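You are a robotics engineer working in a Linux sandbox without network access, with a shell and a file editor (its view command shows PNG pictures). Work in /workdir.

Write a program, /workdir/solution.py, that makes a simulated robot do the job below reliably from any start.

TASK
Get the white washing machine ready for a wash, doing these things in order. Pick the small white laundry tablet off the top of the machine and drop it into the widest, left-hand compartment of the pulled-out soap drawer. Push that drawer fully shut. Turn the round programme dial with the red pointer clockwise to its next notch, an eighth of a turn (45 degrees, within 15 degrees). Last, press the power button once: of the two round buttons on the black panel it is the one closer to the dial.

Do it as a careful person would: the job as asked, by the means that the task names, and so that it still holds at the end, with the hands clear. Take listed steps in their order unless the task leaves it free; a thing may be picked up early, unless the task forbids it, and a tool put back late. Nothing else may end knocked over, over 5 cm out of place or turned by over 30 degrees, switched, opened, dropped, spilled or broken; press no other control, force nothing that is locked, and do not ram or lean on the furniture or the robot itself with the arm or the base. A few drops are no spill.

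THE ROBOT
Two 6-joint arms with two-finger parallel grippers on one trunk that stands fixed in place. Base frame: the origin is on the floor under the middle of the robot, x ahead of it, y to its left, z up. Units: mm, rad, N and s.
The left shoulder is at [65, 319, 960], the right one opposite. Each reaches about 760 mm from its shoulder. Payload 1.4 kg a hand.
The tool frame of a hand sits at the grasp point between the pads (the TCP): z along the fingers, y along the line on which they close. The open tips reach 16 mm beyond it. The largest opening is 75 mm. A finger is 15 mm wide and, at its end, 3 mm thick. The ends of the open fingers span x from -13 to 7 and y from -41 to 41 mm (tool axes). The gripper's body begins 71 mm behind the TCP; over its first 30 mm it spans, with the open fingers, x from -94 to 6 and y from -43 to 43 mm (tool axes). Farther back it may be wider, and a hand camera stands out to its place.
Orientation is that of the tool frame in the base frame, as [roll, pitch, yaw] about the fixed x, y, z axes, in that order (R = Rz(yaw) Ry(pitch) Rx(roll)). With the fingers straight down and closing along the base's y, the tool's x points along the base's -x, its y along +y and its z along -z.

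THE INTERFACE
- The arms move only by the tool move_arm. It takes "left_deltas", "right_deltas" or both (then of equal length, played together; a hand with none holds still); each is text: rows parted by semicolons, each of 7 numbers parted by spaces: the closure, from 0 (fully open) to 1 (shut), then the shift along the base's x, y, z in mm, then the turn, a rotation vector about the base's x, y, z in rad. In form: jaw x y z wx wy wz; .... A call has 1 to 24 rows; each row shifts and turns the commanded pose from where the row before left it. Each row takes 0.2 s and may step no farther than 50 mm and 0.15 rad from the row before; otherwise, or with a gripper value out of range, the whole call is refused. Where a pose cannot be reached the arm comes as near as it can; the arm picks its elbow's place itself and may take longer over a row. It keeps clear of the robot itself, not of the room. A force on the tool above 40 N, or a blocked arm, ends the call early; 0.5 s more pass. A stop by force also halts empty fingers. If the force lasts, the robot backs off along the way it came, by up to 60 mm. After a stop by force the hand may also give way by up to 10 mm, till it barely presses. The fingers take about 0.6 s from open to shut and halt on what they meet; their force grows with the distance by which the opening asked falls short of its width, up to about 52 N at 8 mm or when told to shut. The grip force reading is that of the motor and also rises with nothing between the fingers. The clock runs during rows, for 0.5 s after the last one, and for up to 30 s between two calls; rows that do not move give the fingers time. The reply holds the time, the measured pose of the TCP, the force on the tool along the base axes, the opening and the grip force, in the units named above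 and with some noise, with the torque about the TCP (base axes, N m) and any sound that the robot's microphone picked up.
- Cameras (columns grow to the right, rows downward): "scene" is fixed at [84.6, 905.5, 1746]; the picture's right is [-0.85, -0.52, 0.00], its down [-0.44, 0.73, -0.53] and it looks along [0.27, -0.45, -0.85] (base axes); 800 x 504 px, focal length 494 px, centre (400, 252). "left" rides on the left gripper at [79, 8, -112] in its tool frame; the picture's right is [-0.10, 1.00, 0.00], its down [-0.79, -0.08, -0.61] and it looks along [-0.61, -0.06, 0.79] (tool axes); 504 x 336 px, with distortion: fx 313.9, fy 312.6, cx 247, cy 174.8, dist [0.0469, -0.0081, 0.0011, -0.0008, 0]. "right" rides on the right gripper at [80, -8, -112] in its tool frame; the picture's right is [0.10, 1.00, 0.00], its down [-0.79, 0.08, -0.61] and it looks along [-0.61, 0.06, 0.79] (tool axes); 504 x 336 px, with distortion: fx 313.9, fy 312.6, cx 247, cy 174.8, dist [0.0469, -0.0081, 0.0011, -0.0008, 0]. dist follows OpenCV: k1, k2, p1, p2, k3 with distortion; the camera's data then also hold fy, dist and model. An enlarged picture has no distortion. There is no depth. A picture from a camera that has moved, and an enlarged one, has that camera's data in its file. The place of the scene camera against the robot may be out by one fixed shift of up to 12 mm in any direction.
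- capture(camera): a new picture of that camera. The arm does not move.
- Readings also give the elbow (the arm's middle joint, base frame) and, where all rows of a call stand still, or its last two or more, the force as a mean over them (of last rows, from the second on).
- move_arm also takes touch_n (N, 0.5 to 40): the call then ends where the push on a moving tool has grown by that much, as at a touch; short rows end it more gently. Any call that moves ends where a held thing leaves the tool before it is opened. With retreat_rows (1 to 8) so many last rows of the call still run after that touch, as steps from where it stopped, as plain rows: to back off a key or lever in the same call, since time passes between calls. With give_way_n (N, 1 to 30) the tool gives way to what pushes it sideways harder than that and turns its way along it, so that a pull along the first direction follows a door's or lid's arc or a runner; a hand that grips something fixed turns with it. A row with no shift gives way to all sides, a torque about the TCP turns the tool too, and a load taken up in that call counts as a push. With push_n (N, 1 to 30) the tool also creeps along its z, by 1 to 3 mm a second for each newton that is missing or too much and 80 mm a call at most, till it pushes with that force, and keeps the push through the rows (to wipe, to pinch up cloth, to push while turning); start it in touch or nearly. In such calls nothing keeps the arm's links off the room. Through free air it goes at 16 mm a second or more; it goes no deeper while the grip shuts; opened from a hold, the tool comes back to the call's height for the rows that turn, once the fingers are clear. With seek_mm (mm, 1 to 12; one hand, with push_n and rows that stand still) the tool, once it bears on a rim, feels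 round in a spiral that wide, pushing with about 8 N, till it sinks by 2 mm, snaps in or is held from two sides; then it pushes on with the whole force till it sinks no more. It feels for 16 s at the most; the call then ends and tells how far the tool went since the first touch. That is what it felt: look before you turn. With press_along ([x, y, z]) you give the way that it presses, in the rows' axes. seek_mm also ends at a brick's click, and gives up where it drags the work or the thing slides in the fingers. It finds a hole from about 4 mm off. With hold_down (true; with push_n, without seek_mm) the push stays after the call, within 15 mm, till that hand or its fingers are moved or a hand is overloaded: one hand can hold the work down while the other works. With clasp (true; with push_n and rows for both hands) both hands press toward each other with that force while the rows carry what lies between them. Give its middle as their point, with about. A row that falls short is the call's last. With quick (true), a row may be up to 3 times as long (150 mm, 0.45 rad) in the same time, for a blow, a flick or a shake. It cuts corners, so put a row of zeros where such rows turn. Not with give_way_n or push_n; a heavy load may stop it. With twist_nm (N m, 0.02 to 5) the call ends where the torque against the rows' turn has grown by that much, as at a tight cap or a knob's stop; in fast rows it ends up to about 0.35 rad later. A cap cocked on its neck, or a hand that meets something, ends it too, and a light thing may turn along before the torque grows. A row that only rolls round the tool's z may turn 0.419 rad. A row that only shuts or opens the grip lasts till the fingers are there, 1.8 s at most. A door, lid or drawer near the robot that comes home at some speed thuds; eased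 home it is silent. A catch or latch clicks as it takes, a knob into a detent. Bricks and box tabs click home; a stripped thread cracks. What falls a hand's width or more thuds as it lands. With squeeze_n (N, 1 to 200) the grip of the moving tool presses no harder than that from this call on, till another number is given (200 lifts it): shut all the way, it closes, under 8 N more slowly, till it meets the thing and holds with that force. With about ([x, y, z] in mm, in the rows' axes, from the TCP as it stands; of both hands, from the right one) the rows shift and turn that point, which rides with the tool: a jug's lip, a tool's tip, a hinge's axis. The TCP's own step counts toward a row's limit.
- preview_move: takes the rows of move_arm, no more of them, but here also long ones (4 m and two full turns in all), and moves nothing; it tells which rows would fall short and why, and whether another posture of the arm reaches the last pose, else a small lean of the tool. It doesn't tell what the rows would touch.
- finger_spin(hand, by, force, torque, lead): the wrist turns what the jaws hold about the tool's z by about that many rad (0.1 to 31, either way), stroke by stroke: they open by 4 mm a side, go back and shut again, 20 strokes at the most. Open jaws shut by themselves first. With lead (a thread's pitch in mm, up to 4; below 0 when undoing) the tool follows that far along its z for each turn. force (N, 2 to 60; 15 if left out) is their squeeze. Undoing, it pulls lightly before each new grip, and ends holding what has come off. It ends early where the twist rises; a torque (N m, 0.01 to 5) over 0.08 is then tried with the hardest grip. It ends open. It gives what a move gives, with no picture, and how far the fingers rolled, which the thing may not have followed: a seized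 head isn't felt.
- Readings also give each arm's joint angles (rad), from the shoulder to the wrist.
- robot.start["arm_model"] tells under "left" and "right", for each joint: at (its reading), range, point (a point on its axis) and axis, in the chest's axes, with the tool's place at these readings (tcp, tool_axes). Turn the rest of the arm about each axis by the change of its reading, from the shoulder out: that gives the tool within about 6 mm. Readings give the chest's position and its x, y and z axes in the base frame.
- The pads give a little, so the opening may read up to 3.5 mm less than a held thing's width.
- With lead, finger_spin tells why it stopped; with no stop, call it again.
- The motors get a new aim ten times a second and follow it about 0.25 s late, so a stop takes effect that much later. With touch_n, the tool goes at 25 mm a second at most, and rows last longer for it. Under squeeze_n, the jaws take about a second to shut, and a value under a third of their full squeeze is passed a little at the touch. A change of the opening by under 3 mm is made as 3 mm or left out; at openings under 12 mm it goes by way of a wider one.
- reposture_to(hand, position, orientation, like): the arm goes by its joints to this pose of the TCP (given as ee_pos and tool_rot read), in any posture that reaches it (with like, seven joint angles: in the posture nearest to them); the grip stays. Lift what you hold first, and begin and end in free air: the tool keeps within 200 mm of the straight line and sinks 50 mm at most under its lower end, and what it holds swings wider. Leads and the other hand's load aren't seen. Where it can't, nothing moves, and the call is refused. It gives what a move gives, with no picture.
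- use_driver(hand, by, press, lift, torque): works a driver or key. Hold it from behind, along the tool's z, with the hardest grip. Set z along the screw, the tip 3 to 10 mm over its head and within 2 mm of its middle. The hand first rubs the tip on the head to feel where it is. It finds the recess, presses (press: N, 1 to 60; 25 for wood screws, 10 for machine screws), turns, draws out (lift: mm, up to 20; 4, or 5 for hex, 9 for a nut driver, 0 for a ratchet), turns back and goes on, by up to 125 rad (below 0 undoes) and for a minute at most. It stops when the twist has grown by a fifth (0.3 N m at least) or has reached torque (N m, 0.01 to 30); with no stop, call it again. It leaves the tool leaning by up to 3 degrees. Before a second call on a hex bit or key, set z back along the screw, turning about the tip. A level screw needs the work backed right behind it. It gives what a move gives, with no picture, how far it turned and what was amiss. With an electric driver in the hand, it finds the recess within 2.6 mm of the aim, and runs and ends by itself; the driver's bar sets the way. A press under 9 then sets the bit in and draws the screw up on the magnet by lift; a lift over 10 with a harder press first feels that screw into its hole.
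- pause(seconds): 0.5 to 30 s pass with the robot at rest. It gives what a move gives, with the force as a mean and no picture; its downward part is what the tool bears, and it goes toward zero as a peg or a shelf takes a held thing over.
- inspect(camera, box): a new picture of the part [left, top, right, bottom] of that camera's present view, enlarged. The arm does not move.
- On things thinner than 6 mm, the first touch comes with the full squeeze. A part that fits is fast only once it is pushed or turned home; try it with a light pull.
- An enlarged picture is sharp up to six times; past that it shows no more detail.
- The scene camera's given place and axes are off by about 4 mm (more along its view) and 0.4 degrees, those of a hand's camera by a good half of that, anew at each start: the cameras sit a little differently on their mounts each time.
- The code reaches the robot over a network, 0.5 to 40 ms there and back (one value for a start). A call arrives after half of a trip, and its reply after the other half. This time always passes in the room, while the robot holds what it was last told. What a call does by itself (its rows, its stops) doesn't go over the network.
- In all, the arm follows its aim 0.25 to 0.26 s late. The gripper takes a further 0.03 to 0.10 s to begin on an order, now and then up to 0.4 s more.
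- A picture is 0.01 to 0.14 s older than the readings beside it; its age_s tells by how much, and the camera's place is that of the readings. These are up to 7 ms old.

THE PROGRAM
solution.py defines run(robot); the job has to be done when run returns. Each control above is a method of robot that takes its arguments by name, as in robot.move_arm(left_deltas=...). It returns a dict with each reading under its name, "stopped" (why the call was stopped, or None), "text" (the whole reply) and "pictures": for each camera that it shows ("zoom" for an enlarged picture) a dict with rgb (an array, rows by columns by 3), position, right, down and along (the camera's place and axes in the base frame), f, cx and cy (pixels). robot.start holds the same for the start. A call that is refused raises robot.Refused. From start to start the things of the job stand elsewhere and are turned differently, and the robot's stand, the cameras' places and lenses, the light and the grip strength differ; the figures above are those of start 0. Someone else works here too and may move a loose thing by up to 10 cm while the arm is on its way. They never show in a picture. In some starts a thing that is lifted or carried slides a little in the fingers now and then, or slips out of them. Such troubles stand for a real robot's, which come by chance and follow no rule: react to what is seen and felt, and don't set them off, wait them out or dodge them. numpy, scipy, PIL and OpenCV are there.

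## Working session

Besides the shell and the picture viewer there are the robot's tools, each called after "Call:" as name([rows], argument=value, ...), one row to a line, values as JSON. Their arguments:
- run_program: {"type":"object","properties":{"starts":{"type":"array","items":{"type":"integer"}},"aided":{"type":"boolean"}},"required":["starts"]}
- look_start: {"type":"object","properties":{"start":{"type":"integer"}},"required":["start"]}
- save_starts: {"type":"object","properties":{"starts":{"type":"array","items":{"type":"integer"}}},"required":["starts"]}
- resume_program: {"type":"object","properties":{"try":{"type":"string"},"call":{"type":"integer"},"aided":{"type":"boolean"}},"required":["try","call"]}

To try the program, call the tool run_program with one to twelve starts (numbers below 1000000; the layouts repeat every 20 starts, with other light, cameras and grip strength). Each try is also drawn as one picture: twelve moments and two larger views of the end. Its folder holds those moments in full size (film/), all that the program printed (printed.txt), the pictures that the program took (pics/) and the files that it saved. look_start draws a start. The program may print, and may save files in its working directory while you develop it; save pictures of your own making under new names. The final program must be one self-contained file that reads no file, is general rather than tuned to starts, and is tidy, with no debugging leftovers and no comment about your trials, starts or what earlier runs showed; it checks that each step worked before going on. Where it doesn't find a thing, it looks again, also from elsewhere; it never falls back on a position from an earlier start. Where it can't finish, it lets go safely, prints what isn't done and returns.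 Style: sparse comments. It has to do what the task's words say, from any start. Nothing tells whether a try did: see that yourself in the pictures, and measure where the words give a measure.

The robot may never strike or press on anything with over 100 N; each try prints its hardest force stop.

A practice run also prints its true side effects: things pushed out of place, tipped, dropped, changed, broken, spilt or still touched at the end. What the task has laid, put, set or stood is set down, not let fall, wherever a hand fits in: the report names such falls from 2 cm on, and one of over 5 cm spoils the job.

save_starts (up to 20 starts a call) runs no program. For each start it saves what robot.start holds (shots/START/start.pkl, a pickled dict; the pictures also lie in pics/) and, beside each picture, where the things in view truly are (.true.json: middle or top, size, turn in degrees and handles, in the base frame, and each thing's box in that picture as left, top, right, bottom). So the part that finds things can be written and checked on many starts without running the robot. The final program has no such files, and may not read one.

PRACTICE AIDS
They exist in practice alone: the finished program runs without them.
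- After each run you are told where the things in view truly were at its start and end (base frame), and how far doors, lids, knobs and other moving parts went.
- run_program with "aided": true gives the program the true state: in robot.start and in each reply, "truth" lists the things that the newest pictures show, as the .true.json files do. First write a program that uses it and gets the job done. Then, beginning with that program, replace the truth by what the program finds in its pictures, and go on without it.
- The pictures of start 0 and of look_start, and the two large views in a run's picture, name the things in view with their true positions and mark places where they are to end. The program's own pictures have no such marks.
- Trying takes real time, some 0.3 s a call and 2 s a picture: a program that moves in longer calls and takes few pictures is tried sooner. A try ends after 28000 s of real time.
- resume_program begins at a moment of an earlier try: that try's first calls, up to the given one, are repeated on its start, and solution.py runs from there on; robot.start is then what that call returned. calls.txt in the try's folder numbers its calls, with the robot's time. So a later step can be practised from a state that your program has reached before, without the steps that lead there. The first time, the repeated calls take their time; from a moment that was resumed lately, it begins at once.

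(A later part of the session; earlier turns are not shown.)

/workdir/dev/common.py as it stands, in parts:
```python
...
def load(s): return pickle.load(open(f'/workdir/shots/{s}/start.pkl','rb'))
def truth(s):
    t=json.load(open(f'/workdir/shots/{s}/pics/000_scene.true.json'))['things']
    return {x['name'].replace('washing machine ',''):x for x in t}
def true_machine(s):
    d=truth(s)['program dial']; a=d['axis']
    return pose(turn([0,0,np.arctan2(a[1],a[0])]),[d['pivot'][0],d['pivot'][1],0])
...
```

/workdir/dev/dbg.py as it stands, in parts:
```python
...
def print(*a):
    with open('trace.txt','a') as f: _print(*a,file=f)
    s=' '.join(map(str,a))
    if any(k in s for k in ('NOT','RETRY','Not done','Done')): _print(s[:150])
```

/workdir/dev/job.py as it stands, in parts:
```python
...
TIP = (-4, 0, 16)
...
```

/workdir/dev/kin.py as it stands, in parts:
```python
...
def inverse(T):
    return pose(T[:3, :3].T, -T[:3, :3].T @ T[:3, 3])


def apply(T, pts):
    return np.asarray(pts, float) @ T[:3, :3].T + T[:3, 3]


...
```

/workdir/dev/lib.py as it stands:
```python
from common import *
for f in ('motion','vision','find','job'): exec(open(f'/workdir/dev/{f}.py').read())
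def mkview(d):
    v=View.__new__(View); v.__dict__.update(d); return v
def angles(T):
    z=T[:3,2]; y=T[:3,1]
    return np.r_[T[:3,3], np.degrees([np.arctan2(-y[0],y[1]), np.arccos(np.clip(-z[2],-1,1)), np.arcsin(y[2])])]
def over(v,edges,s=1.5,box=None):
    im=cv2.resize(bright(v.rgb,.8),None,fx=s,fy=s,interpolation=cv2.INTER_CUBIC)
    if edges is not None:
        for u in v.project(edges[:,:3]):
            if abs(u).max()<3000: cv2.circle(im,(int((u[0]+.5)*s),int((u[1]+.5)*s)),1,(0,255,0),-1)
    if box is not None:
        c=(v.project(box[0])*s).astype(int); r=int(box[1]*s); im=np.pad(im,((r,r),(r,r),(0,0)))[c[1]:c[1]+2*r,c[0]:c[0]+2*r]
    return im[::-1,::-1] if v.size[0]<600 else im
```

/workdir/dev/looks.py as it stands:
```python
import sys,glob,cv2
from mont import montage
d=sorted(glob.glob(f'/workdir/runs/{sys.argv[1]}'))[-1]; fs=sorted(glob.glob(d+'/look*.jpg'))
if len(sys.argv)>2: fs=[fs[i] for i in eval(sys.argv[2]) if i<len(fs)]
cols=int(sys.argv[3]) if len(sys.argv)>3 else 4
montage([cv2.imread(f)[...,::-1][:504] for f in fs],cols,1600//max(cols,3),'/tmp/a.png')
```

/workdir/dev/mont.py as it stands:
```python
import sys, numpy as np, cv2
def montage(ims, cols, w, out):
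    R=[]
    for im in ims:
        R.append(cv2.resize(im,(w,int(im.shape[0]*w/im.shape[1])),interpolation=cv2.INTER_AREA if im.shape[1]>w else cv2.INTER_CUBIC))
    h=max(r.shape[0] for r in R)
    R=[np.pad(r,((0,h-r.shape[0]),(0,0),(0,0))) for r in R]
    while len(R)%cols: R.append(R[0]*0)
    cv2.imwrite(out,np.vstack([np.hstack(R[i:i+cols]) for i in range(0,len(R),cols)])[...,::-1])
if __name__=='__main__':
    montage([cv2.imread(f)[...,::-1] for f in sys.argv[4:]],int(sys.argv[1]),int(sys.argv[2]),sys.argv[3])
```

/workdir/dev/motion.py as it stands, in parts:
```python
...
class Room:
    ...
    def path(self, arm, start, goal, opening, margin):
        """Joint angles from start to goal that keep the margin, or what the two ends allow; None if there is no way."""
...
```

View /workdir/runs/016_start2/film.png

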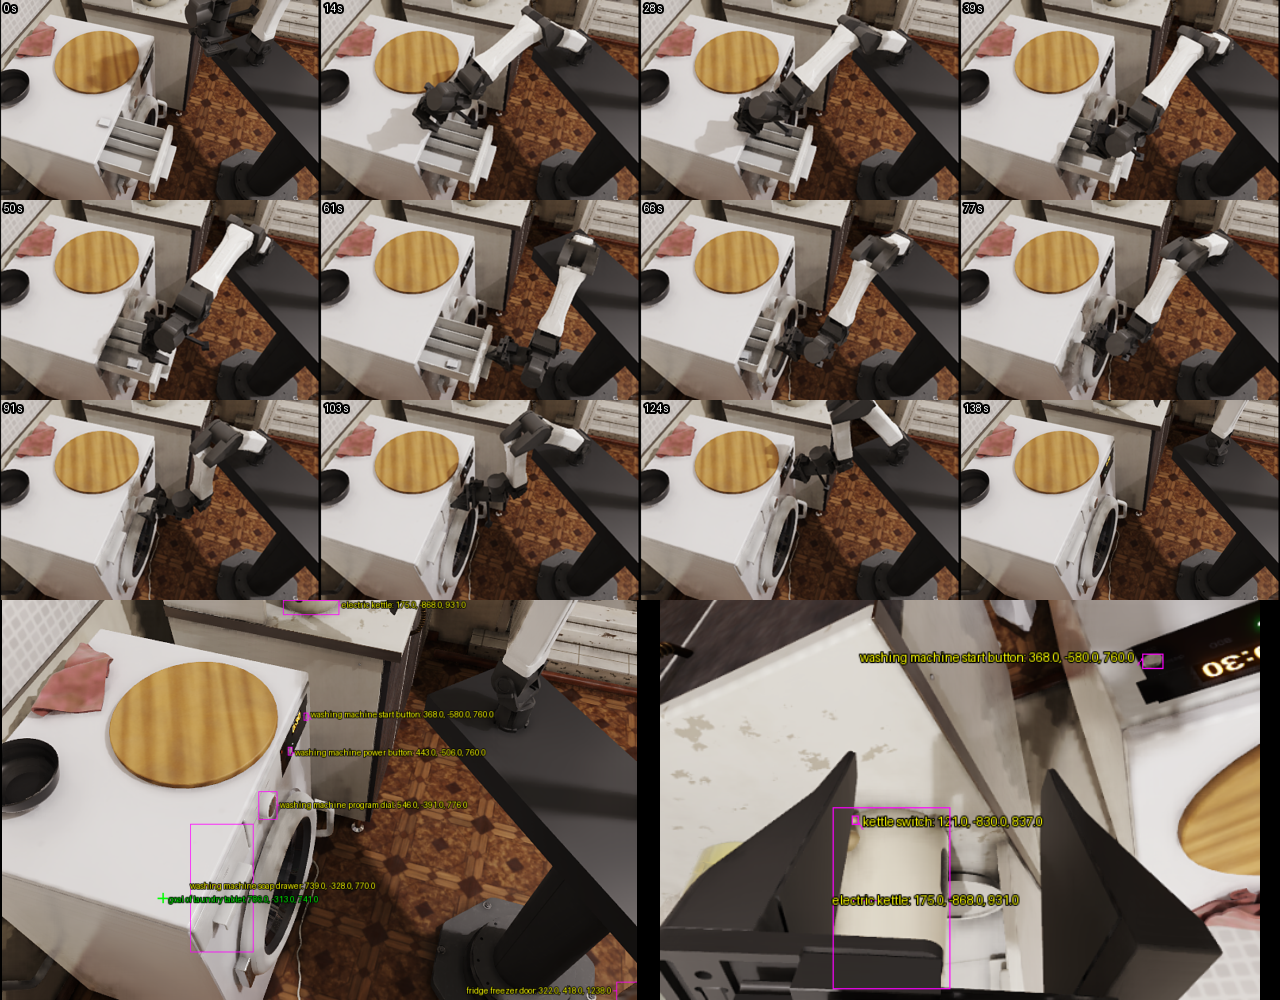

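Call:
run_program(starts=[4,5,6,7,9,11,14,16], aided=true)

```text
start 4: the program ran to its end; ended at 143 s after 127 calls; force stops 0; side effects: none; picture: runs/017_start4/film.png
truly, at the start (base frame, mm): laundry tablet middle [748.0, -355.0, 858.0], turned 136.0 degrees; washing machine soap drawer inside top [616.0, -143.0, 741.0], turned -135.0 degrees; washing machine soap drawer middle [569.0, -158.0, 770.0], slid to 190.0 (shut 0.0, open 200.0); washing machine program dial middle [511.0, -355.0, 776.0], turned to 0.0 degrees (shut 0.0, open 315.0); washing machine power button middle [407.0, -471.0, 760.0], slid to -0.0 (shut 0.0, open 2.0); fridge freezer door middle [286.0, 454.0, 1238.0], turned to 0.0 degrees (shut 0.0, open 112.0); washing machine start button middle [333.0, -545.0, 760.0], slid to -0.0 (shut 0.0, open 2.0); round wooden board middle [569.0, -554.0, 858.0], turned -105.0 degrees
truly, at the end (base frame, mm): laundry tablet middle [744.0, -275.0, 749.0], turned 139.0 degrees; washing machine soap drawer inside top [751.0, -278.0, 741.0], turned -135.0 degrees; washing machine soap drawer middle [703.0, -292.0, 770.0], slid to 0.0 (shut 0.0, open 200.0); washing machine program dial middle [511.0, -355.0, 776.0], turned to 45.4 degrees (shut 0.0, open 315.0); washing machine power button middle [407.0, -471.0, 760.0], slid to -0.0 (shut 0.0, open 2.0); washing machine start button middle [333.0, -545.0, 760.0], slid to -0.0 (shut 0.0, open 2.0); fridge freezer door middle [286.0, 454.0, 1238.0], turned to 0.0 degrees (shut 0.0, open 112.0); kettle switch middle [85.0, -794.0, 837.0], turned to -0.0 degrees (shut 0.0, open 14.0); electric kettle middle [139.0, -832.0, 931.0], turned 145.0 degrees; round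 wooden board middle [569.0, -554.0, 858.0], turned -105.0 degrees
truly, parts that move: washing machine soap drawer slides from 0 (shut) to 200 (open) mm: 190 at the start, -0 to 190 on the way, 0 at the end; washing machine program dial turns from 0 (shut) to 315 (open) degrees: 0 at the start, 0 to 45.4 on the way, 45.4 at the end; washing machine power button slides from 0 (shut) to 2 (open) mm: -0 at the start, -0 to 1.3 on the way, -0 at the end; fridge freezer door turns from 0 (shut) to 112 (open) degrees: 0 at the start, 0 to 0 on the way, 0 at the end; washing machine start button slides from 0 (shut) to 2 (open) mm: -0 at the start, -0 to -0 on the way, -0 at the end; washer water lever turns from 0 (shut) to 90 (open) degrees: 0 at the start, 0 to 0 on the way, 0 at the end; washing machine door turns from 0 (shut) to 130 (open) degrees: 0 at the start, 0 to 0 on the way, 0 at the end; kettle switch turns from 0 (shut) to 14 (open) degrees: -0 at the start, -0 to -0 on the way, -0 at the end
  look 3 0.83 31 by [-0.1 -0.8 -2.2] [-0.7  1.7 -0.3] at [133.1 158.3 896.4  23.7  50.4   0.1] NOT FOUND
  look 5 0.73 22 by [-0.  -0.3 -1.4] [-0.4  1.8 -0.2] at [155.1 163.6 866.6  32.   50.4   0.8] NOT FOUND
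Done: tablet in the drawer, drawer shut, dial turned one notch, power button pressed.

start 5: the program ran to its end; ended at 137 s after 118 calls; force stops 0; side effects: none; picture: runs/017_start5/film.png
truly, at the start (base frame, mm): laundry tablet middle [753.0, 270.0, 858.0], turned 167.0 degrees; washing machine soap drawer inside top [637.0, 334.0, 741.0], turned -90.0 degrees; washing machine soap drawer middle [614.0, 291.0, 770.0], slid to 190.0 (shut 0.0, open 200.0); washing machine program dial middle [713.0, 110.0, 776.0], turned to 0.0 degrees (shut 0.0, open 315.0); washing machine power button middle [721.0, -45.0, 760.0], slid to -0.0 (shut 0.0, open 2.0); washing machine start button middle [721.0, -150.0, 760.0], slid to -0.0 (shut 0.0, open 2.0); kettle switch middle [722.0, -501.0, 837.0], turned to -0.0 degrees (shut 0.0, open 14.0); electric kettle middle [787.0, -490.0, 931.0], turned -170.0 degrees
truly, at the end (base frame, mm): washing machine soap drawer inside top [827.0, 335.0, 741.0], turned -90.0 degrees; washing machine soap drawer middle [804.0, 291.0, 770.0], slid to 0.0 (shut 0.0, open 200.0); washing machine program dial middle [713.0, 110.0, 776.0], turned to 44.4 degrees (shut 0.0, open 315.0); washing machine power button middle [721.0, -45.0, 760.0], slid to -0.0 (shut 0.0, open 2.0); washing machine start button middle [721.0, -150.0, 760.0], slid to -0.0 (shut 0.0, open 2.0); kettle switch middle [722.0, -501.0, 837.0], turned to -0.0 degrees (shut 0.0, open 14.0); electric kettle middle [787.0, -490.0, 931.0], turned -170.0 degrees
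truly, parts that move: washing machine soap drawer slides from 0 (shut) to 200 (open) mm: 190 at the start, -0 to 190 on the way, 0 at the end; washing machine program dial turns from 0 (shut) to 315 (open) degrees: 0 at the start, 0 to 44.4 on the way, 44.4 at the end; washing machine power button slides from 0 (shut) to 2 (open) mm: -0 at the start, -0 to 1 on the way, -0 at the end; washing machine start button slides from 0 (shut) to 2 (open) mm: -0 at the start, -0 to -0 on the way, -0 at the end; kettle switch turns from 0 (shut) to 14 (open) degrees: -0 at the start, -0 to -0 on the way, -0 at the end; washing machine door turns from 0 (shut) to 130 (open) degrees: 0 at the start, 0 to 0 on the way, 0 at the end
Done: tablet in the drawer, drawer shut, dial turned one notch, power button pressed.

start 6: the program ran to its end; ended at 133 s after 112 calls; force stops 0; side effects: none; picture: runs/017_start6/film.png
truly, at the start (base frame, mm): laundry tablet middle [748.0, 442.0, 858.0], turned -13.0 degrees; washing machine soap drawer inside top [537.0, 435.0, 741.0], turned -90.0 degrees; washing machine soap drawer middle [514.0, 391.0, 770.0], slid to 190.0 (shut 0.0, open 200.0); washing machine program dial middle [613.0, 210.0, 776.0], turned to 0.0 degrees (shut 0.0, open 315.0); electric kettle middle [687.0, -390.0, 931.0], turned -170.0 degrees; washing machine start button middle [621.0, -50.0, 760.0], slid to -0.0 (shut 0.0, open 2.0); cooking oil bottle middle [679.0, -606.0, 974.0], turned 178.0 degrees
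truly, at the end (base frame, mm): washing machine soap drawer inside top [727.0, 435.0, 741.0], turned -90.0 degrees; washing machine soap drawer middle [704.0, 391.0, 770.0], slid to 0.0 (shut 0.0, open 200.0); washing machine program dial middle [613.0, 210.0, 776.0], turned to 44.9 degrees (shut 0.0, open 315.0); washing machine power button middle [621.0, 55.0, 760.0], slid to -0.0 (shut 0.0, open 2.0); electric kettle middle [687.0, -390.0, 931.0], turned -170.0 degrees; washing machine start button middle [621.0, -50.0, 760.0], slid to -0.0 (shut 0.0, open 2.0); cooking oil bottle middle [679.0, -606.0, 974.0], turned 178.0 degrees
truly, parts that move: washing machine soap drawer slides from 0 (shut) to 200 (open) mm: 190 at the start, -0 to 190 on the way, 0 at the end; washing machine program dial turns from 0 (shut) to 315 (open) degrees: 0 at the start, 0 to 44.9 on the way, 44.9 at the end; washing machine start button slides from 0 (shut) to 2 (open) mm: -0 at the start, -0 to -0 on the way, -0 at the end; washer water lever turns from 0 (shut) to 90 (open) degrees: 0 at the start, 0 to 0 on the way, 0 at the end; washing machine door turns from 0 (shut) to 130 (open) degrees: 0 at the start, 0 to 0 on the way, 0 at the end; washing machine power button slides from 0 (shut) to 2 (open) mm: -0 at the start, -0 to 2 on the way, -0 at the end; kettle lid turns from 0 (shut) to 82 (open) degrees: -0 at the start, -0 to -0 on the way, -0 at the end
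  look 5 0.82 33 by [-0.  -0.9 -4.2] [-0.4  0.2  0. ] at [119.1 230.7 862.6   0.1  58.   -0.4] NOT FOUND
Done: tablet in the drawer, drawer shut, dial turned one notch, power button pressed.

start 7: the program ran to its end; ended at 45 s after 28 calls; force stops 0; side effects: none; picture: runs/017_start7/film.png
truly, at the start (base frame, mm): laundry tablet middle [778.0, 429.0, 858.0], turned -77.0 degrees; washing machine soap drawer inside top [587.0, 384.0, 741.0], turned -90.0 degrees; washing machine soap drawer middle [564.0, 341.0, 770.0], slid to 190.0 (shut 0.0, open 200.0); washing machine program dial middle [663.0, 160.0, 776.0], turned to 0.0 degrees (shut 0.0, open 315.0); washing machine power button middle [671.0, 5.0, 760.0], slid to -0.0 (shut 0.0, open 2.0); kettle switch middle [672.0, -451.0, 837.0], turned to -0.0 degrees (shut 0.0, open 14.0); electric kettle middle [737.0, -440.0, 931.0], turned -170.0 degrees
truly, at the end (base frame, mm): laundry tablet middle [778.0, 429.0, 858.0], turned -77.0 degrees; washing machine soap drawer inside top [587.0, 384.0, 741.0], turned -90.0 degrees; washing machine soap drawer middle [564.0, 341.0, 770.0], slid to 190.0 (shut 0.0, open 200.0); washing machine program dial middle [663.0, 160.0, 776.0], turned to 0.0 degrees (shut 0.0, open 315.0); washing machine power button middle [671.0, 5.0, 760.0], slid to -0.0 (shut 0.0, open 2.0); kettle switch middle [672.0, -451.0, 837.0], turned to -0.0 degrees (shut 0.0, open 14.0); electric kettle middle [737.0, -440.0, 931.0], turned -170.0 degrees
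truly, parts that move: washing machine soap drawer slides from 0 (shut) to 200 (open) mm: 190 at the start, 190 to 190 on the way, 190 at the end; washing machine program dial turns from 0 (shut) to 315 (open) degrees: 0 at the start, 0 to 0 on the way, 0 at the end; washing machine power button slides from 0 (shut) to 2 (open) mm: -0 at the start, -0 to -0 on the way, -0 at the end; kettle switch turns from 0 (shut) to 14 (open) degrees: -0 at the start, -0 to -0 on the way, -0 at the end; washer water lever turns from 0 (shut) to 90 (open) degrees: 0 at the start, 0 to 0 on the way, 0 at the end
  look 3 0.48 21 by [-0.  -0.5 -1.5] [-0.1  0.7 -0. ] at [ 75.1 258.9 894.2  15.9  66.1   0.2] NOT FOUND
  look 5 0 0 by [0. 0. 0.] [0. 0. 0.] at [ 97.9 266.5 864.   16.   66.9  -0. ] NOT FOUND
RETRY tablet 67.9 [ 97.9 266.5 864.   16.   66.9  -0. ]
  look 10 0.63 27 by [ 0.1 -0.4  0.3] [-0.3 -0.2 -0.3] at [ 74.1 264.1 896.1  11.6  63.6  -0.6] NOT FOUND
  look 12 0 0 by [0. 0. 0.] [0. 0. 0.] at [ 94.4 267.8 865.1  11.8  63.9  -0.1] NOT FOUND
Not done (it is out of reach): put the tablet into the drawer, shut the drawer, turn the dial, press the power button, draw the hand back

start 9: the program ran to its end; ended at 78 s after 47 calls; force stops 0; side effects: none; picture: runs/017_start9/film.png
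truly, at the start (base frame, mm): laundry tablet middle [751.0, 440.0, 858.0], turned -84.0 degrees; washing machine soap drawer inside top [537.0, 435.0, 741.0], turned -90.0 degrees; washing machine soap drawer middle [514.0, 391.0, 770.0], slid to 190.0 (shut 0.0, open 200.0); washing machine program dial middle [613.0, 210.0, 776.0], turned to 0.0 degrees (shut 0.0, open 315.0); kettle switch middle [622.0, -401.0, 837.0], turned to -0.0 degrees (shut 0.0, open 14.0); electric kettle middle [687.0, -390.0, 931.0], turned -170.0 degrees; cooking oil bottle middle [679.0, -606.0, 974.0], turned 178.0 degrees
truly, at the end (base frame, mm): laundry tablet middle [751.0, 440.0, 858.0], turned -84.0 degrees; washing machine soap drawer inside top [537.0, 435.0, 741.0], turned -90.0 degrees; washing machine soap drawer middle [514.0, 391.0, 770.0], slid to 190.0 (shut 0.0, open 200.0); washing machine program dial middle [613.0, 210.0, 776.0], turned to 0.0 degrees (shut 0.0, open 315.0); kettle switch middle [622.0, -401.0, 837.0], turned to -0.0 degrees (shut 0.0, open 14.0); electric kettle middle [687.0, -390.0, 931.0], turned -170.0 degrees; cooking oil bottle middle [679.0, -606.0, 974.0], turned 178.0 degrees
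truly, parts that move: washing machine soap drawer slides from 0 (shut) to 200 (open) mm: 190 at the start, 190 to 190 on the way, 190 at the end; washing machine program dial turns from 0 (shut) to 315 (open) degrees: 0 at the start, 0 to 0 on the way, 0 at the end; kettle switch turns from 0 (shut) to 14 (open) degrees: -0 at the start, -0 to -0 on the way, -0 at the end; washer water lever turns from 0 (shut) to 90 (open) degrees: 0 at the start, 0 to 0 on the way, 0 at the end
  look 5 0.65 27 by [-0.  -0.9 -3.1] [-0.2 -0.3  0.1] at [116.8 227.4 863.3   8.2  55.2  -0.3] NOT FOUND
RETRY tablet 68.0 [116.9 228.3 866.3   8.1  54.9  -0.1]
  look 12 0.84 35 by [-0.  -0.4 -2.2] [-0.2 -0.4  0.1] at [117.1 228.1 862.9   0.1  58.3  -0.2] NOT FOUND
RETRY tablet 68.0 [117.1 228.5 865.1   0.   57.9   0. ]
  look 19 0.81 34 by [-0.  -0.5 -2.5] [-0.1 -0.1  0. ] at [115.2 228.  863.3   0.1  58.1  -0.3] NOT FOUND
RETRY tablet 68.0 [115.2 228.5 865.8   0.   58.1  -0.2]
  look 26 0.81 33 by [-0.  -0.3 -1.6] [-0.3 -0.2  0.1] at [116.8 229.4 864.6   0.1  58.4  -0.3] NOT FOUND
Not done (it is out of reach): put the tablet into the drawer, shut the drawer, turn the dial, press the power button, draw the hand back

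start 11: the program ran to its end; ended at 136 s after 115 calls; force stops 0; side effects: none; picture: runs/017_start11/film.png
truly, at the start (base frame, mm): laundry tablet middle [390.0, 734.0, 858.0], turned 108.0 degrees; washing machine soap drawer inside top [214.0, 616.0, 741.0], turned -45.0 degrees; washing machine soap drawer middle [229.0, 569.0, 770.0], slid to 190.0 (shut 0.0, open 200.0); washing machine program dial middle [426.0, 511.0, 776.0], turned to 0.0 degrees (shut 0.0, open 315.0); washing machine power button middle [541.0, 407.0, 760.0], slid to -0.0 (shut 0.0, open 2.0)
truly, at the end (base frame, mm): laundry tablet middle [370.0, 773.0, 749.0], turned 135.0 degrees; washing machine soap drawer middle [363.0, 703.0, 770.0], slid to 0.0 (shut 0.0, open 200.0); washing machine program dial middle [426.0, 511.0, 776.0], turned to 45.0 degrees (shut 0.0, open 315.0); washing machine power button middle [541.0, 407.0, 760.0], slid to -0.0 (shut 0.0, open 2.0)
truly, parts that move: washing machine soap drawer slides from 0 (shut) to 200 (open) mm: 190 at the start, -0 to 190 on the way, 0 at the end; washing machine program dial turns from 0 (shut) to 315 (open) degrees: 0 at the start, 0 to 45 on the way, 45 at the end; washing machine power button slides from 0 (shut) to 2 (open) mm: -0 at the start, -0 to 0.8 on the way, -0 at the end; washing machine door turns from 0 (shut) to 130 (open) degrees: 0 at the start, 0 to 0 on the way, 0 at the end; washing machine start button slides from 0 (shut) to 2 (open) mm: -0 at the start, -0 to -0 on the way, -0 at the end
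  look 3 0.66 30 by [-0.   1.8  0. ] [0.7 0.1 0.4] at [101.3 190.4 898.7 -23.5  30.6   0.7] NOT FOUND
  look 5 0.58 22 by [-0.1  1.   0. ] [0.4 0.1 0.4] at [114.1 182.4 869.3 -23.2  30.5   0.2] NOT FOUND
Done: tablet in the drawer, drawer shut, dial turned one notch, power button pressed.

start 14: the program ran to its end; ended at 142 s after 121 calls; force stops 0; side effects: none; picture: runs/017_start14/film.png
truly, at the start (base frame, mm): laundry tablet middle [354.0, 783.0, 858.0], turned 92.0 degrees; washing machine soap drawer inside top [179.0, 652.0, 741.0], turned -45.0 degrees; washing machine soap drawer middle [193.0, 604.0, 770.0], slid to 190.0 (shut 0.0, open 200.0); washing machine program dial middle [391.0, 546.0, 776.0], turned to 0.0 degrees (shut 0.0, open 315.0); washing machine power button middle [506.0, 442.0, 760.0], slid to -0.0 (shut 0.0, open 2.0)
truly, at the end (base frame, mm): laundry tablet middle [341.0, 809.0, 749.0], turned 45.0 degrees; washing machine soap drawer middle [328.0, 739.0, 770.0], slid to 0.0 (shut 0.0, open 200.0); washing machine program dial middle [391.0, 546.0, 776.0], turned to 44.9 degrees (shut 0.0, open 315.0); washing machine power button middle [506.0, 442.0, 760.0], slid to -0.0 (shut 0.0, open 2.0)
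truly, parts that move: washing machine soap drawer slides from 0 (shut) to 200 (open) mm: 190 at the start, -0 to 190 on the way, 0 at the end; washing machine program dial turns from 0 (shut) to 315 (open) degrees: 0 at the start, 0 to 44.9 on the way, 44.9 at the end; washing machine power button slides from 0 (shut) to 2 (open) mm: -0 at the start, -0 to 2 on the way, -0 at the end; washer water lever turns from 0 (shut) to 90 (open) degrees: 0 at the start, 0 to 0 on the way, 0 at the end; washing machine door turns from 0 (shut) to 130 (open) degrees: 0 at the start, 0 to 0 on the way, 0 at the end; washing machine start button slides from 0 (shut) to 2 (open) mm: -0 at the start, -0 to -0 on the way, -0 at the end
  look 3 0.78 19 by [-0.  -1.9 -2. ] [-0.8 -0.6  0.3] at [115.6 177.5 897.   44.2  30.6  -1.1] NOT FOUND
  look 5 0.46 9 by [ 0.1 -1.  -1.2] [-0.4  0.2 -0.2] at [123.  189.6 868.9  43.8  30.4  -0.1] NOT FOUND
Done: tablet in the drawer, drawer shut, dial turned one notch, power button pressed.

start 16: the program ran to its end; ended at 146 s after 105 calls; force stops 0; side effects: none; picture: runs/017_start16/film.png
truly, at the start (base frame, mm): laundry tablet middle [775.0, -252.0, 858.0], turned -122.0 degrees; washing machine soap drawer middle [640.0, -87.0, 770.0], slid to 190.0 (shut 0.0, open 200.0); washing machine program dial middle [582.0, -285.0, 776.0], turned to 0.0 degrees (shut 0.0, open 315.0); fridge freezer door middle [357.0, 524.0, 1238.0], turned to 0.0 degrees (shut 0.0, open 112.0); washing machine start button middle [404.0, -474.0, 760.0], slid to -0.0 (shut 0.0, open 2.0); round wooden board middle [640.0, -483.0, 858.0], turned -105.0 degrees
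truly, at the end (base frame, mm): laundry tablet middle [775.0, -252.0, 858.0], turned -122.0 degrees; washing machine soap drawer middle [640.0, -87.0, 770.0], slid to 190.0 (shut 0.0, open 200.0); washing machine program dial middle [582.0, -285.0, 776.0], turned to 0.0 degrees (shut 0.0, open 315.0); washing machine power button middle [478.0, -400.0, 760.0], slid to -0.0 (shut 0.0, open 2.0); washing machine start button middle [404.0, -474.0, 760.0], slid to -0.0 (shut 0.0, open 2.0); fridge freezer door middle [357.0, 524.0, 1238.0], turned to 0.0 degrees (shut 0.0, open 112.0); kettle switch middle [156.0, -724.0, 837.0], turned to -0.0 degrees (shut 0.0, open 14.0); electric kettle middle [210.0, -761.0, 931.0], turned 145.0 degrees; round wooden board middle [640.0, -483.0, 858.0], turned -105.0 degrees
truly, parts that move: washing machine soap drawer slides from 0 (shut) to 200 (open) mm: 190 at the start, 190 to 190 on the way, 190 at the end; washing machine program dial turns from 0 (shut) to 315 (open) degrees: 0 at the start, 0 to 0 on the way, 0 at the end; fridge freezer door turns from 0 (shut) to 112 (open) degrees: 0 at the start, 0 to 0 on the way, 0 at the end; washing machine start button slides from 0 (shut) to 2 (open) mm: -0 at the start, -0 to -0 on the way, -0 at the end; kettle switch turns from 0 (shut) to 14 (open) degrees: -0 at the start, -0 to -0 on the way, -0 at the end; washing machine power button slides from 0 (shut) to 2 (open) mm: -0 at the start, -0 to -0 on the way, -0 at the end
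  look 3 0.71 32 by [ 0.  -0.6 -3. ] [-1.1  0.9 -0.1] at [ 80.3 146.1 891.8  24.1  62.4  -0.9] NOT FOUND
  look 5 0 0 by [0. 0. 0.] [0. 0. 0.] at [ 95.9 153.  864.1  24.   64.3   0.1] NOT FOUND
RETRY tablet 68.0 [ 95.9 153.  864.1  24.   64.3   0.1]
  look 14 0 0 by [0. 0. 0.] [0. 0. 0.] at [ 98.2 155.2 864.7  24.   64.2   0. ] NOT FOUND
RETRY tablet 68.0 [ 98.2 155.2 864.7  24.   64.2   0. ]
  look 23 0 0 by [0. 0. 0.] [0. 0. 0.] at [ 94.4 156.4 863.2  28.   63.9  -0. ] NOT FOUND
RETRY tablet 68.0 [ 94.4 156.4 863.2  28.   63.9  -0. ]
  look 30 0.7 33 by [-0.2 -0.3 -2.2] [-0.9  1.1 -0.1] at [ 73.5 145.7 891.2  28.   62.3  -0.4] NOT FOUND
  look 32 0 0 by [0. 0. 0.] [0. 0. 0.] at [ 96.5 157.  864.3  24.1  64.2  -0.1] NOT FOUND
RETRY tablet 68.0 [ 96.5 157.  864.3  24.1  64.2  -0.1]
  look 37 0.77 34 by [-0.2 -0.2 -1.1] [-0.4  0.3 -0.1] at [ 78.1 142.6 894.1  27.7  63.2  -0.3] NOT FOUND
  look 39 0 0 by [0. 0. 0.] [0. 0. 0.] at [ 97.3 154.8 863.8  24.1  63.9  -0.1] NOT FOUND
RETRY tablet 68.0 [ 97.3 154.8 863.8  24.1  63.9  -0.1]
  look 48 0 0 by [0. 0. 0.] [0. 0. 0.] at [ 98.3 151.8 863.8  23.7  64.   -0.1] NOT FOUND
RETRY tablet 68.0 [ 98.3 151.8 863.8  23.7  64.   -0.1]
Not done (the tablet could not be found or held): put the tablet into the drawer, shut the drawer, turn the dial, press the power button, draw the han
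```

```bash
cd /workdir/runs; head -32 017_start7/trace.txt; echo ------; head -20 017_start9/trace.txt; echo -----; head -24 017_start16/trace.txt; cd ../dev; python looks.py '017_start7' 'range(0,8)' 4; cp /tmp/a.png /tmp/b.png; python looks.py '017_start9' 'range(0,8)' 4
```

```text
== find the machine
machine 0.92 [667.  164.4   0.   -0.2]
== put the tablet into the drawer
  colour [175.7 180.2 184.3] 183.0 True
  search 0.91 [104.  268.8 850.  103.4]
 use left [46. inf]
  look 1 0.84 102 by [-6.5  3.   1.4] [ 2.7 -0.5 -2.7] at [-86.  270.6 903.7  -2.8  30.5   2.6] 
  colour [156.  156.9 163.6] 179.0 True
  track 0.7 [102.4 268.5 848.9 103. ]
 plan 27 [ 94.2 266.2 863.4  16.   67.    0. ]
  look 3 0.48 21 by [-0.  -0.5 -1.5] [-0.1  0.7 -0. ] at [ 75.1 258.9 894.2  15.9  66.1   0.2] NOT FOUND
  colour [51.9 48.5 48.9] 202.0 True
  track 0.72 [105.  268.7 849.2 103. ]
 plan 29 [ 96.8 266.4 863.4  16.   67.    0. ]
  look 5 0 0 by [0. 0. 0.] [0. 0. 0.] at [ 97.9 266.5 864.   16.   66.9  -0. ] NOT FOUND
  colour [91.6 87.5 88.8] 191.0 True
  track 0.25 [ 97.3 273.2 853.3 102.9]
  colour [172.2 169.2 171. ] 191.0 True
  search 0.57 [ 28.4 287.  849.2  79.6]
RETRY tablet 67.9 [ 97.9 266.5 864.   16.   66.9  -0. ]
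 use left [ 0. inf]
  look 8 0.78 99 by [-0.9 -0.7  1. ] [0.8 0.1 0.1] at [-80.  224.1 907.2   0.   30.5   0.8] 
  colour [87.6 83.4 82. ] 187.0 True
  search 0.79 [101.2 269.8 849.9 102.1]
 plan 28 [ 92.9 268.  864.   12.   64.    0. ]
  look 10 0.63 27 by [ 0.1 -0.4  0.3] [-0.3 -0.2 -0.3] at [ 74.1 264.1 896.1  11.6  63.6  -0.6] NOT FOUND
  colour [46.9 44.2 45. ] 181.0 True
  track 0.75 [101.8 269.2 849.6 102.1]
 plan 28 [ 93.5 267.4 864.   12.   64.    0. ]
  look 12 0 0 by [0. 0. 0.] [0. 0. 0.] at [ 94.4 267.8 865.1  11.8  63.9  -0.1] NOT FOUND
  colour [111.7 107.3 107.3] 198.0 True
  track 0.56 [104.5 268.4 847.8 102.2]
------
== find the machine
machine 0.88 [625.5 208.9   0.    0. ]
== put the tablet into the drawer
  colour [171.6 177.8 186.1] 184.0 True
  search 0.85 [125.8 230.3 850.   97.6]
 use left [46. inf]
  look 1 0.8 97 by [ 2.2 -5.6 -8.1] [-0.2  1.6  0.5] at [-77.6 225.3 896.6   0.6  28.6   0.1] 
  colour [146.7 151.2 157.2] 178.0 True
  track 0.73 [127.4 229.2 850.3  97.5]
 plan 25 [119.2 228.1 865.8   8.   55.    0. ]
  look 3 0.85 39 by [-0.2  1.5 -0. ] [0.4 1.2 0.2] at [105.2 225.9 897.9   8.1  54.3   0.8] 
  colour [59.9 58.7 62.6] 194.0 True
  track 0.95 [125.6 229.1 849.3  96.9]
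 plan 22 [117.4 228.  865.8   8.   55.    0. ]
  look 5 0.65 27 by [-0.  -0.9 -3.1] [-0.2 -0.3  0.1] at [116.8 227.4 863.3   8.2  55.2  -0.3] NOT FOUND
  colour [31.7 31.4 33. ] 199.0 False
  track 0.0 [125.2 230.8 851.2  96.8]
  colour [31.1 31.2 33.1] 199.0 False
  search 0.0 [134.3 230.3 850.5  81.2]
RETRY tablet 68.0 [116.9 228.3 866.3   8.1  54.9  -0.1]
-----
== find the machine
machine 0.85 [ 597.  -291.7    0.   -44.8]
== put the tablet into the drawer
  colour [166.9 169.8 171.5] 171.0 True
  search 0.8 [101.8 161.6 850.  105. ]
 use right [inf 87.]
  look 1 0.83 111 by [ 3.6  2.2 -4.1] [-1.9  1.4 -1.7] at [-67.3 100.6 898.1  18.3  37.9  -1.7] 
  colour [64.6 58.1 53.6] 155.0 True
  track 0.92 [103.2 158.4 849.9 104.7]
 plan 43 [ 95.4 155.  864.   24.   64.    0. ]
  look 3 0.71 32 by [ 0.  -0.6 -3. ] [-1.1  0.9 -0.1] at [ 80.3 146.1 891.8  24.1  62.4  -0.9] NOT FOUND
  colour [42.5 38.6 37.2] 194.0 True
  track 0.9 [104.1 157.6 855.  103.8]
 plan 43 [ 96.3 154.1 864.   24.   64.    0. ]
  look 5 0 0 by [0. 0. 0.] [0. 0. 0.] at [ 95.9 153.  864.1  24.   64.3   0.1] NOT FOUND
  colour [114.9 107.7 103.2] 173.0 True
  track 0.24 [103.6 157.9 849.7 103.7]
  colour [81.8 74.9 68.3] 173.0 True
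  search 0.55 [ 76.  120.8 849.9 166.5]
RETRY tablet 68.0 [ 95.9 153.  864.1  24.   64.3   0.1]
 use right [73. 45.]
  look 8 0.83 77 by [ 3.3  3.  -2.7] [-0.  -0.4  1.7] at [-69.2 177.9 900.3  21.9  54.8  -0.5] 
  colour [157.7 122.6  78.6] 171.0 False
  search 0.0 [254.7  34.  849.8 139.5]
```

View /tmp/b.png

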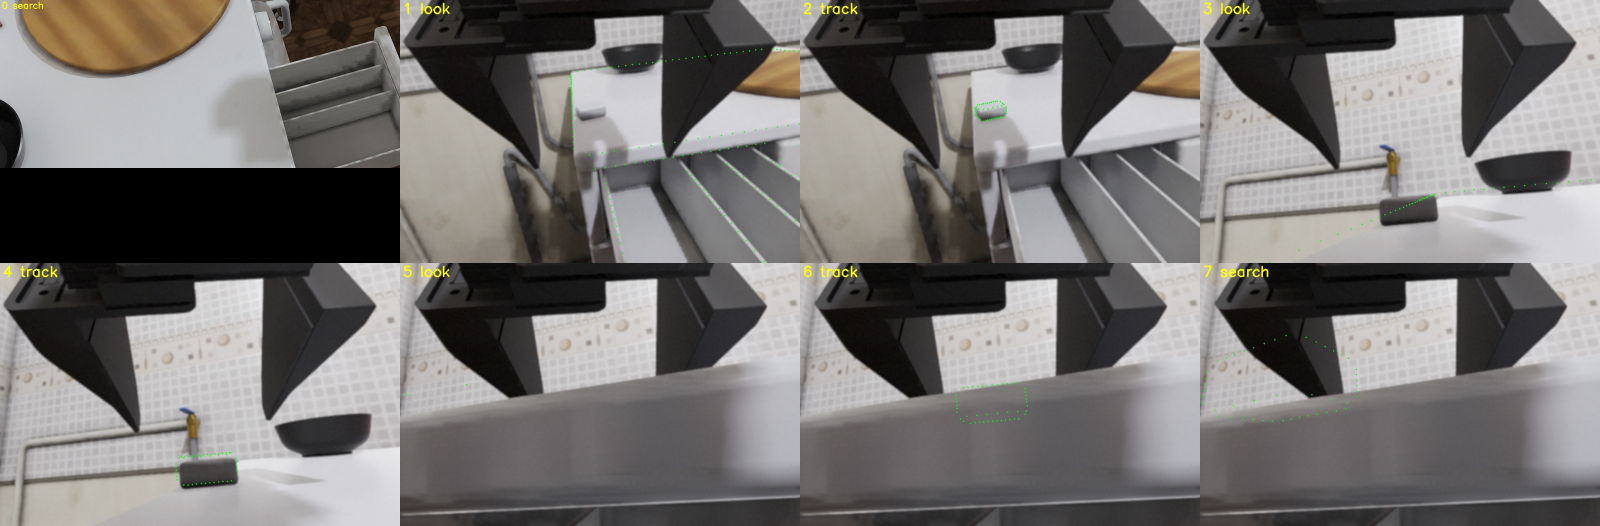

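View /tmp/a.png

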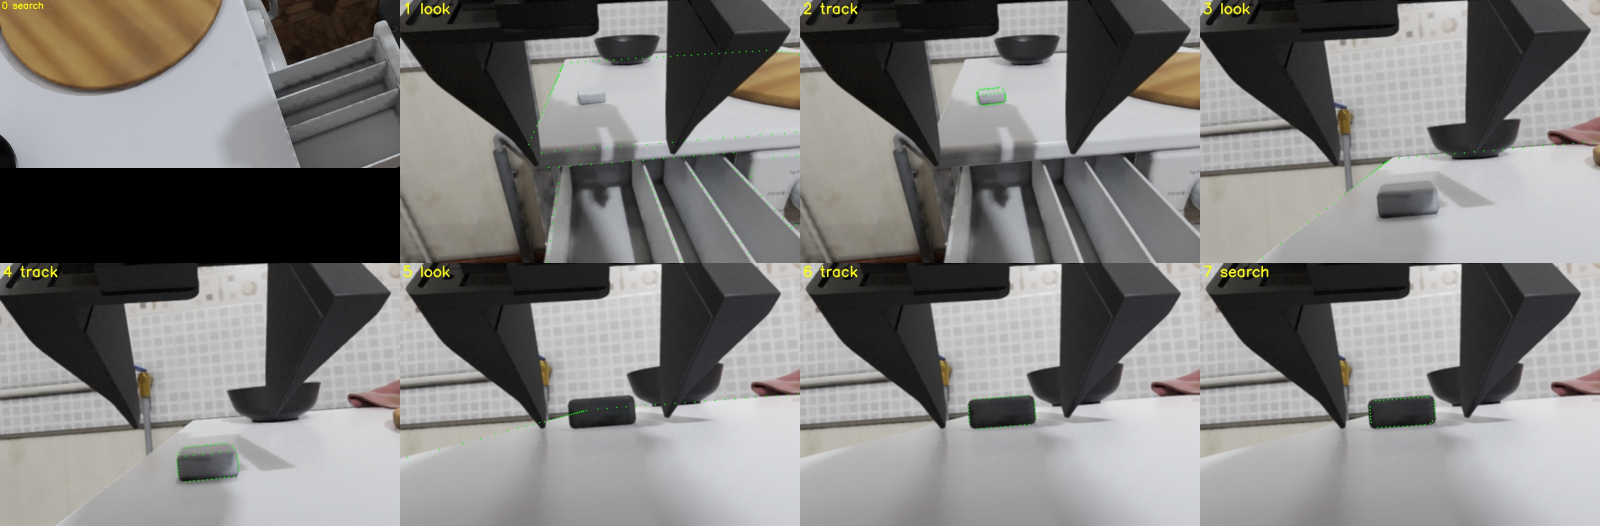

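```bash
cd /workdir/dev; cat > t10.py <<'E'
from lib import *
import pickle,glob
np.set_printoptions(precision=1,suppress=True,linewidth=200)
for r in sys.argv[1:]:
    d=glob.glob(f'/workdir/runs/{r}')[-1]; L=pickle.load(open(d+'/log.pkl','rb'))['log']
    print(r)
    out=[]
    for i,l in enumerate(L):
        tip=apply(l['tool'],TIP)
        if l['width']<3 and tip[1]>150 and 780<tip[2]<810 and tip[0]>-45:
            out.append('%.1f:%.0f%s'%(tip[0],np.linalg.norm(l['force']),'S' if l['stopped'] else ''))
    print('  drawer',' '.join(out))
    out=[]
    for i,l in enumerate(L):
        tip=apply(l['tool'],(0,0,16))
        if l['width']<3 and tip[1]<-140 and 750<tip[2]<770 and tip[0]>-15:
            out.append('%.1f:%.0f%s'%(tip[0],np.linalg.norm(l['force']),'S' if l['stopped'] else ''))
    print('  button',' '.join(out))
E
python t10.py 016_start0 016_start1 016_start2 016_start3 017_start4 017_start5 017_start6 017_start11 017_start14
python - <<'E'
import sys; sys.path.insert(0,'/workdir/dev')
from lib import *
np.set_printoptions(precision=0,suppress=True,linewidth=200)
for st in range(20):
    s=load(st); M=true_machine(st)
    t=truth(st)['laundry tablet']
    print(st, apply(inverse(M),s['pictures']['scene']['position']), M[:2,3], apply(inverse(M),t['centre']))
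E
```

```text
016_start0
  drawer -43.4:5 -26.8:9 -12.0:7 -9.3:6 -7.0:6 -5.6:6 -4.7:9 -3.6:12 -1.9:1S -36.4:4
  button -11.6:4 -9.9:2 -7.3:3 -7.2:1 -5.0:3 -2.0:1 -1.2:4 0.1:6
016_start1
  drawer -42.0:9 -26.0:9 -11.3:11 -10.0:8 -7.1:7 -4.7:10 -3.2:17 -0.7:1S -36.0:9
  button -11.2:11 -11.0:14 -9.3:2 -8.3:10 -6.2:15 -4.4:11
016_start2
  drawer -41.5:8 -26.0:9 -12.2:13 -11.2:3 -7.8:9 -6.9:4 -6.4:14 -6.4:13 -5.5:15 -5.2:17 -3.2:15 -37.9:11
  button -14.8:3 -13.0:3 -11.0:2 -8.1:2 -7.7:5 -6.5:5
016_start3
  drawer -41.0:7 -26.5:6 -12.5:6 -10.0:4 -7.0:6 -5.3:8 -3.3:6 -2.9:8 -2.3:11 -1.7:15 -1.2:18 -0.2:2S -35.0:3
  button -10.6:2 -11.1:1 -11.9:2 -10.1:7 -7.6:2 -6.6:4 -5.5:3 -4.3:6
017_start4
  drawer -40.9:7 -27.5:8 -11.0:7 -10.6:3 -7.6:11 -4.8:3 -4.6:4 -4.1:9 -3.3:12 -2.9:11 -2.0:13 -1.6:15 0.5:14 -36.1:5
  button -13.1:3 -11.7:3 -10.3:3 -9.5:5 -8.6:5 -7.8:5
017_start5
  drawer -41.2:10 -27.6:9 -13.4:11 -10.7:8 -7.5:7 -5.7:10 -2.8:7 -1.1:11 -0.2:15 1.0:22 3.3:21 -31.3:6
  button -10.0:9 -10.9:2 -10.3:7 -8.1:7
017_start6
  drawer -41.6:5 -27.3:7 -12.2:9 -9.7:6 -7.5:5 -6.0:8 -5.2:12 -4.6:14 -2.3:17 -37.0:6
  button -11.2:4 -11.3:3 -8.9:5 -6.4:2 -4.7:5 -3.3:4 -1.5:6 -0.0:6
017_start11
  drawer -40.9:5 -24.0:7 -10.9:6 -8.1:3 -5.7:5 -4.9:6 -4.6:13 -4.1:13 -3.8:14 -3.2:18 -1.0:19 -36.3:4
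  button -10.6:2 -13.1:0 -11.4:3 -9.4:4 -8.2:3 -6.7:6 -6.0:6
017_start14
  drawer -41.0:4 -27.2:6 -11.8:8 -8.7:4 -6.8:4 -4.8:5 -1.5:5 -0.1:4 1.9:6 2.4:10 3.2:12 5.6:14 -28.2:5
  button -11.2:4 -10.0:3 -5.8:2 -4.3:8 -3.7:4 -2.4:6
0 [ -23.  470. 1746.] [433. 589.] [ 88. 282. 858.]
1 [   8.  684. 1380.] [723. 110.] [ 23. 270. 858.]
2 [-295.  540. 1652.] [ 554. -398.] [ 28. 155. 858.]
3 [  13.  450. 1717.] [433. 518.] [110. 246. 858.]
4 [-323.  661. 1578.] [ 518. -363.] [157. 168. 858.]
5 [ -78.  590. 1448.] [723. 110.] [ 30. 160. 858.]
6 [ -83.  449. 1658.] [623. 210.] [125. 232. 858.]
7 [  16.  506. 1627.] [673. 160.] [105. 269. 858.]
8 [-216.  419. 1662.] [673. 160.] [ 18. 242. 858.]
9 [  34.  432. 1664.] [623. 210.] [128. 230. 858.]
10 [-503.  864. 1583.] [673. 160.] [ 68. 172. 858.]
11 [ -95.  688. 1478.] [433. 518.] [122. 183. 858.]
12 [   3.  579. 1523.] [723. 110.] [ 43. 234. 858.]
13 [   6.  719. 1894.] [723. 110.] [ 49. 268. 858.]
14 [ -85. -789. 1747.] [398. 554.] [131. 193. 858.]
15 [-193.  833. 1787.] [723.  60.] [ 29. 225. 858.]
16 [ -90.  676. 1487.] [ 589. -292.] [103. 160. 858.]
17 [-177.  468. 1622.] [723. 110.] [ 27. 220. 858.]
18 [-211.  564. 1542.] [723. 110.] [ 43. 231. 858.]
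19 [ -62.  737. 1850.] [723. 110.] [ 65. 194. 858.]
```

```bash
cd /workdir/dev; python - <<'E'
import glob,cv2
from mont import montage
fs=['016_start2/look10','017_start4/look10','016_start1/look10','017_start14/look10','017_start6/look10','017_start11/look10']
montage([cv2.imread('/workdir/runs/'+f+'.jpg')[...,::-1][:504] for f in fs],3,530,'/tmp/a.png')
E
cd ../runs; grep -A3 release 01[67]_start*/trace.txt | grep -E "search|release" | cut -c1-110
```

```text
016_start0/trace.txt: release 24.1 [-55.1 224.2 788.5  -0.1  30.1   0. ]
016_start0/trace.txt-  search 0.86 [-51.5 226.9 740.9  -0.5]
016_start1/trace.txt: release 24.0 [-75.2 226.  788.8   0.1  35.3   0.1]
016_start1/trace.txt-  search 0.86 [-84.4 224.7 740.9   1.4]
016_start2/trace.txt: release 24.0 [-94.8 224.2 805.2   5.1  60.1   0.1]
016_start2/trace.txt-  search 0.69 [-55.6 199.3 741.1  -2.2]
016_start3/trace.txt: release 33.5 [-55.3 223.8 795.7  -0.1  19.8  -0.1]
016_start3/trace.txt-  search 0.8 [-55.5 226.7 741.   82.7]
017_start11/trace.txt: release 33.1 [-56.4 223.5 794.6   0.3  20.   -0.1]
017_start11/trace.txt-  search 0.87 [-57.2 224.7 741.   89.2]
017_start14/trace.txt: release 24.2 [-55.8 223.9 787.    0.3  30.   -0. ]
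017_start14/trace.txt-  search 0.83 [-53.2 221.  741.   -0.1]
017_start4/trace.txt: release 24.1 [-95.6 223.5 787.5   4.9  45.   -0. ]
017_start4/trace.txt-  search 0.76 [-82.7 196.7 740.9   0.8]
017_start5/trace.txt: release 23.9 [-75.5 224.3 786.1   0.1  34.8  -0. ]
017_start5/trace.txt-  search 0.89 [-78.3 222.3 740.9   0.4]
017_start6/trace.txt: release 24.2 [-55.2 224.6 788.3  -0.1  30.   -0.1]
017_start6/trace.txt-  search 0.82 [-60.5 230.4 741.    9.9]
```

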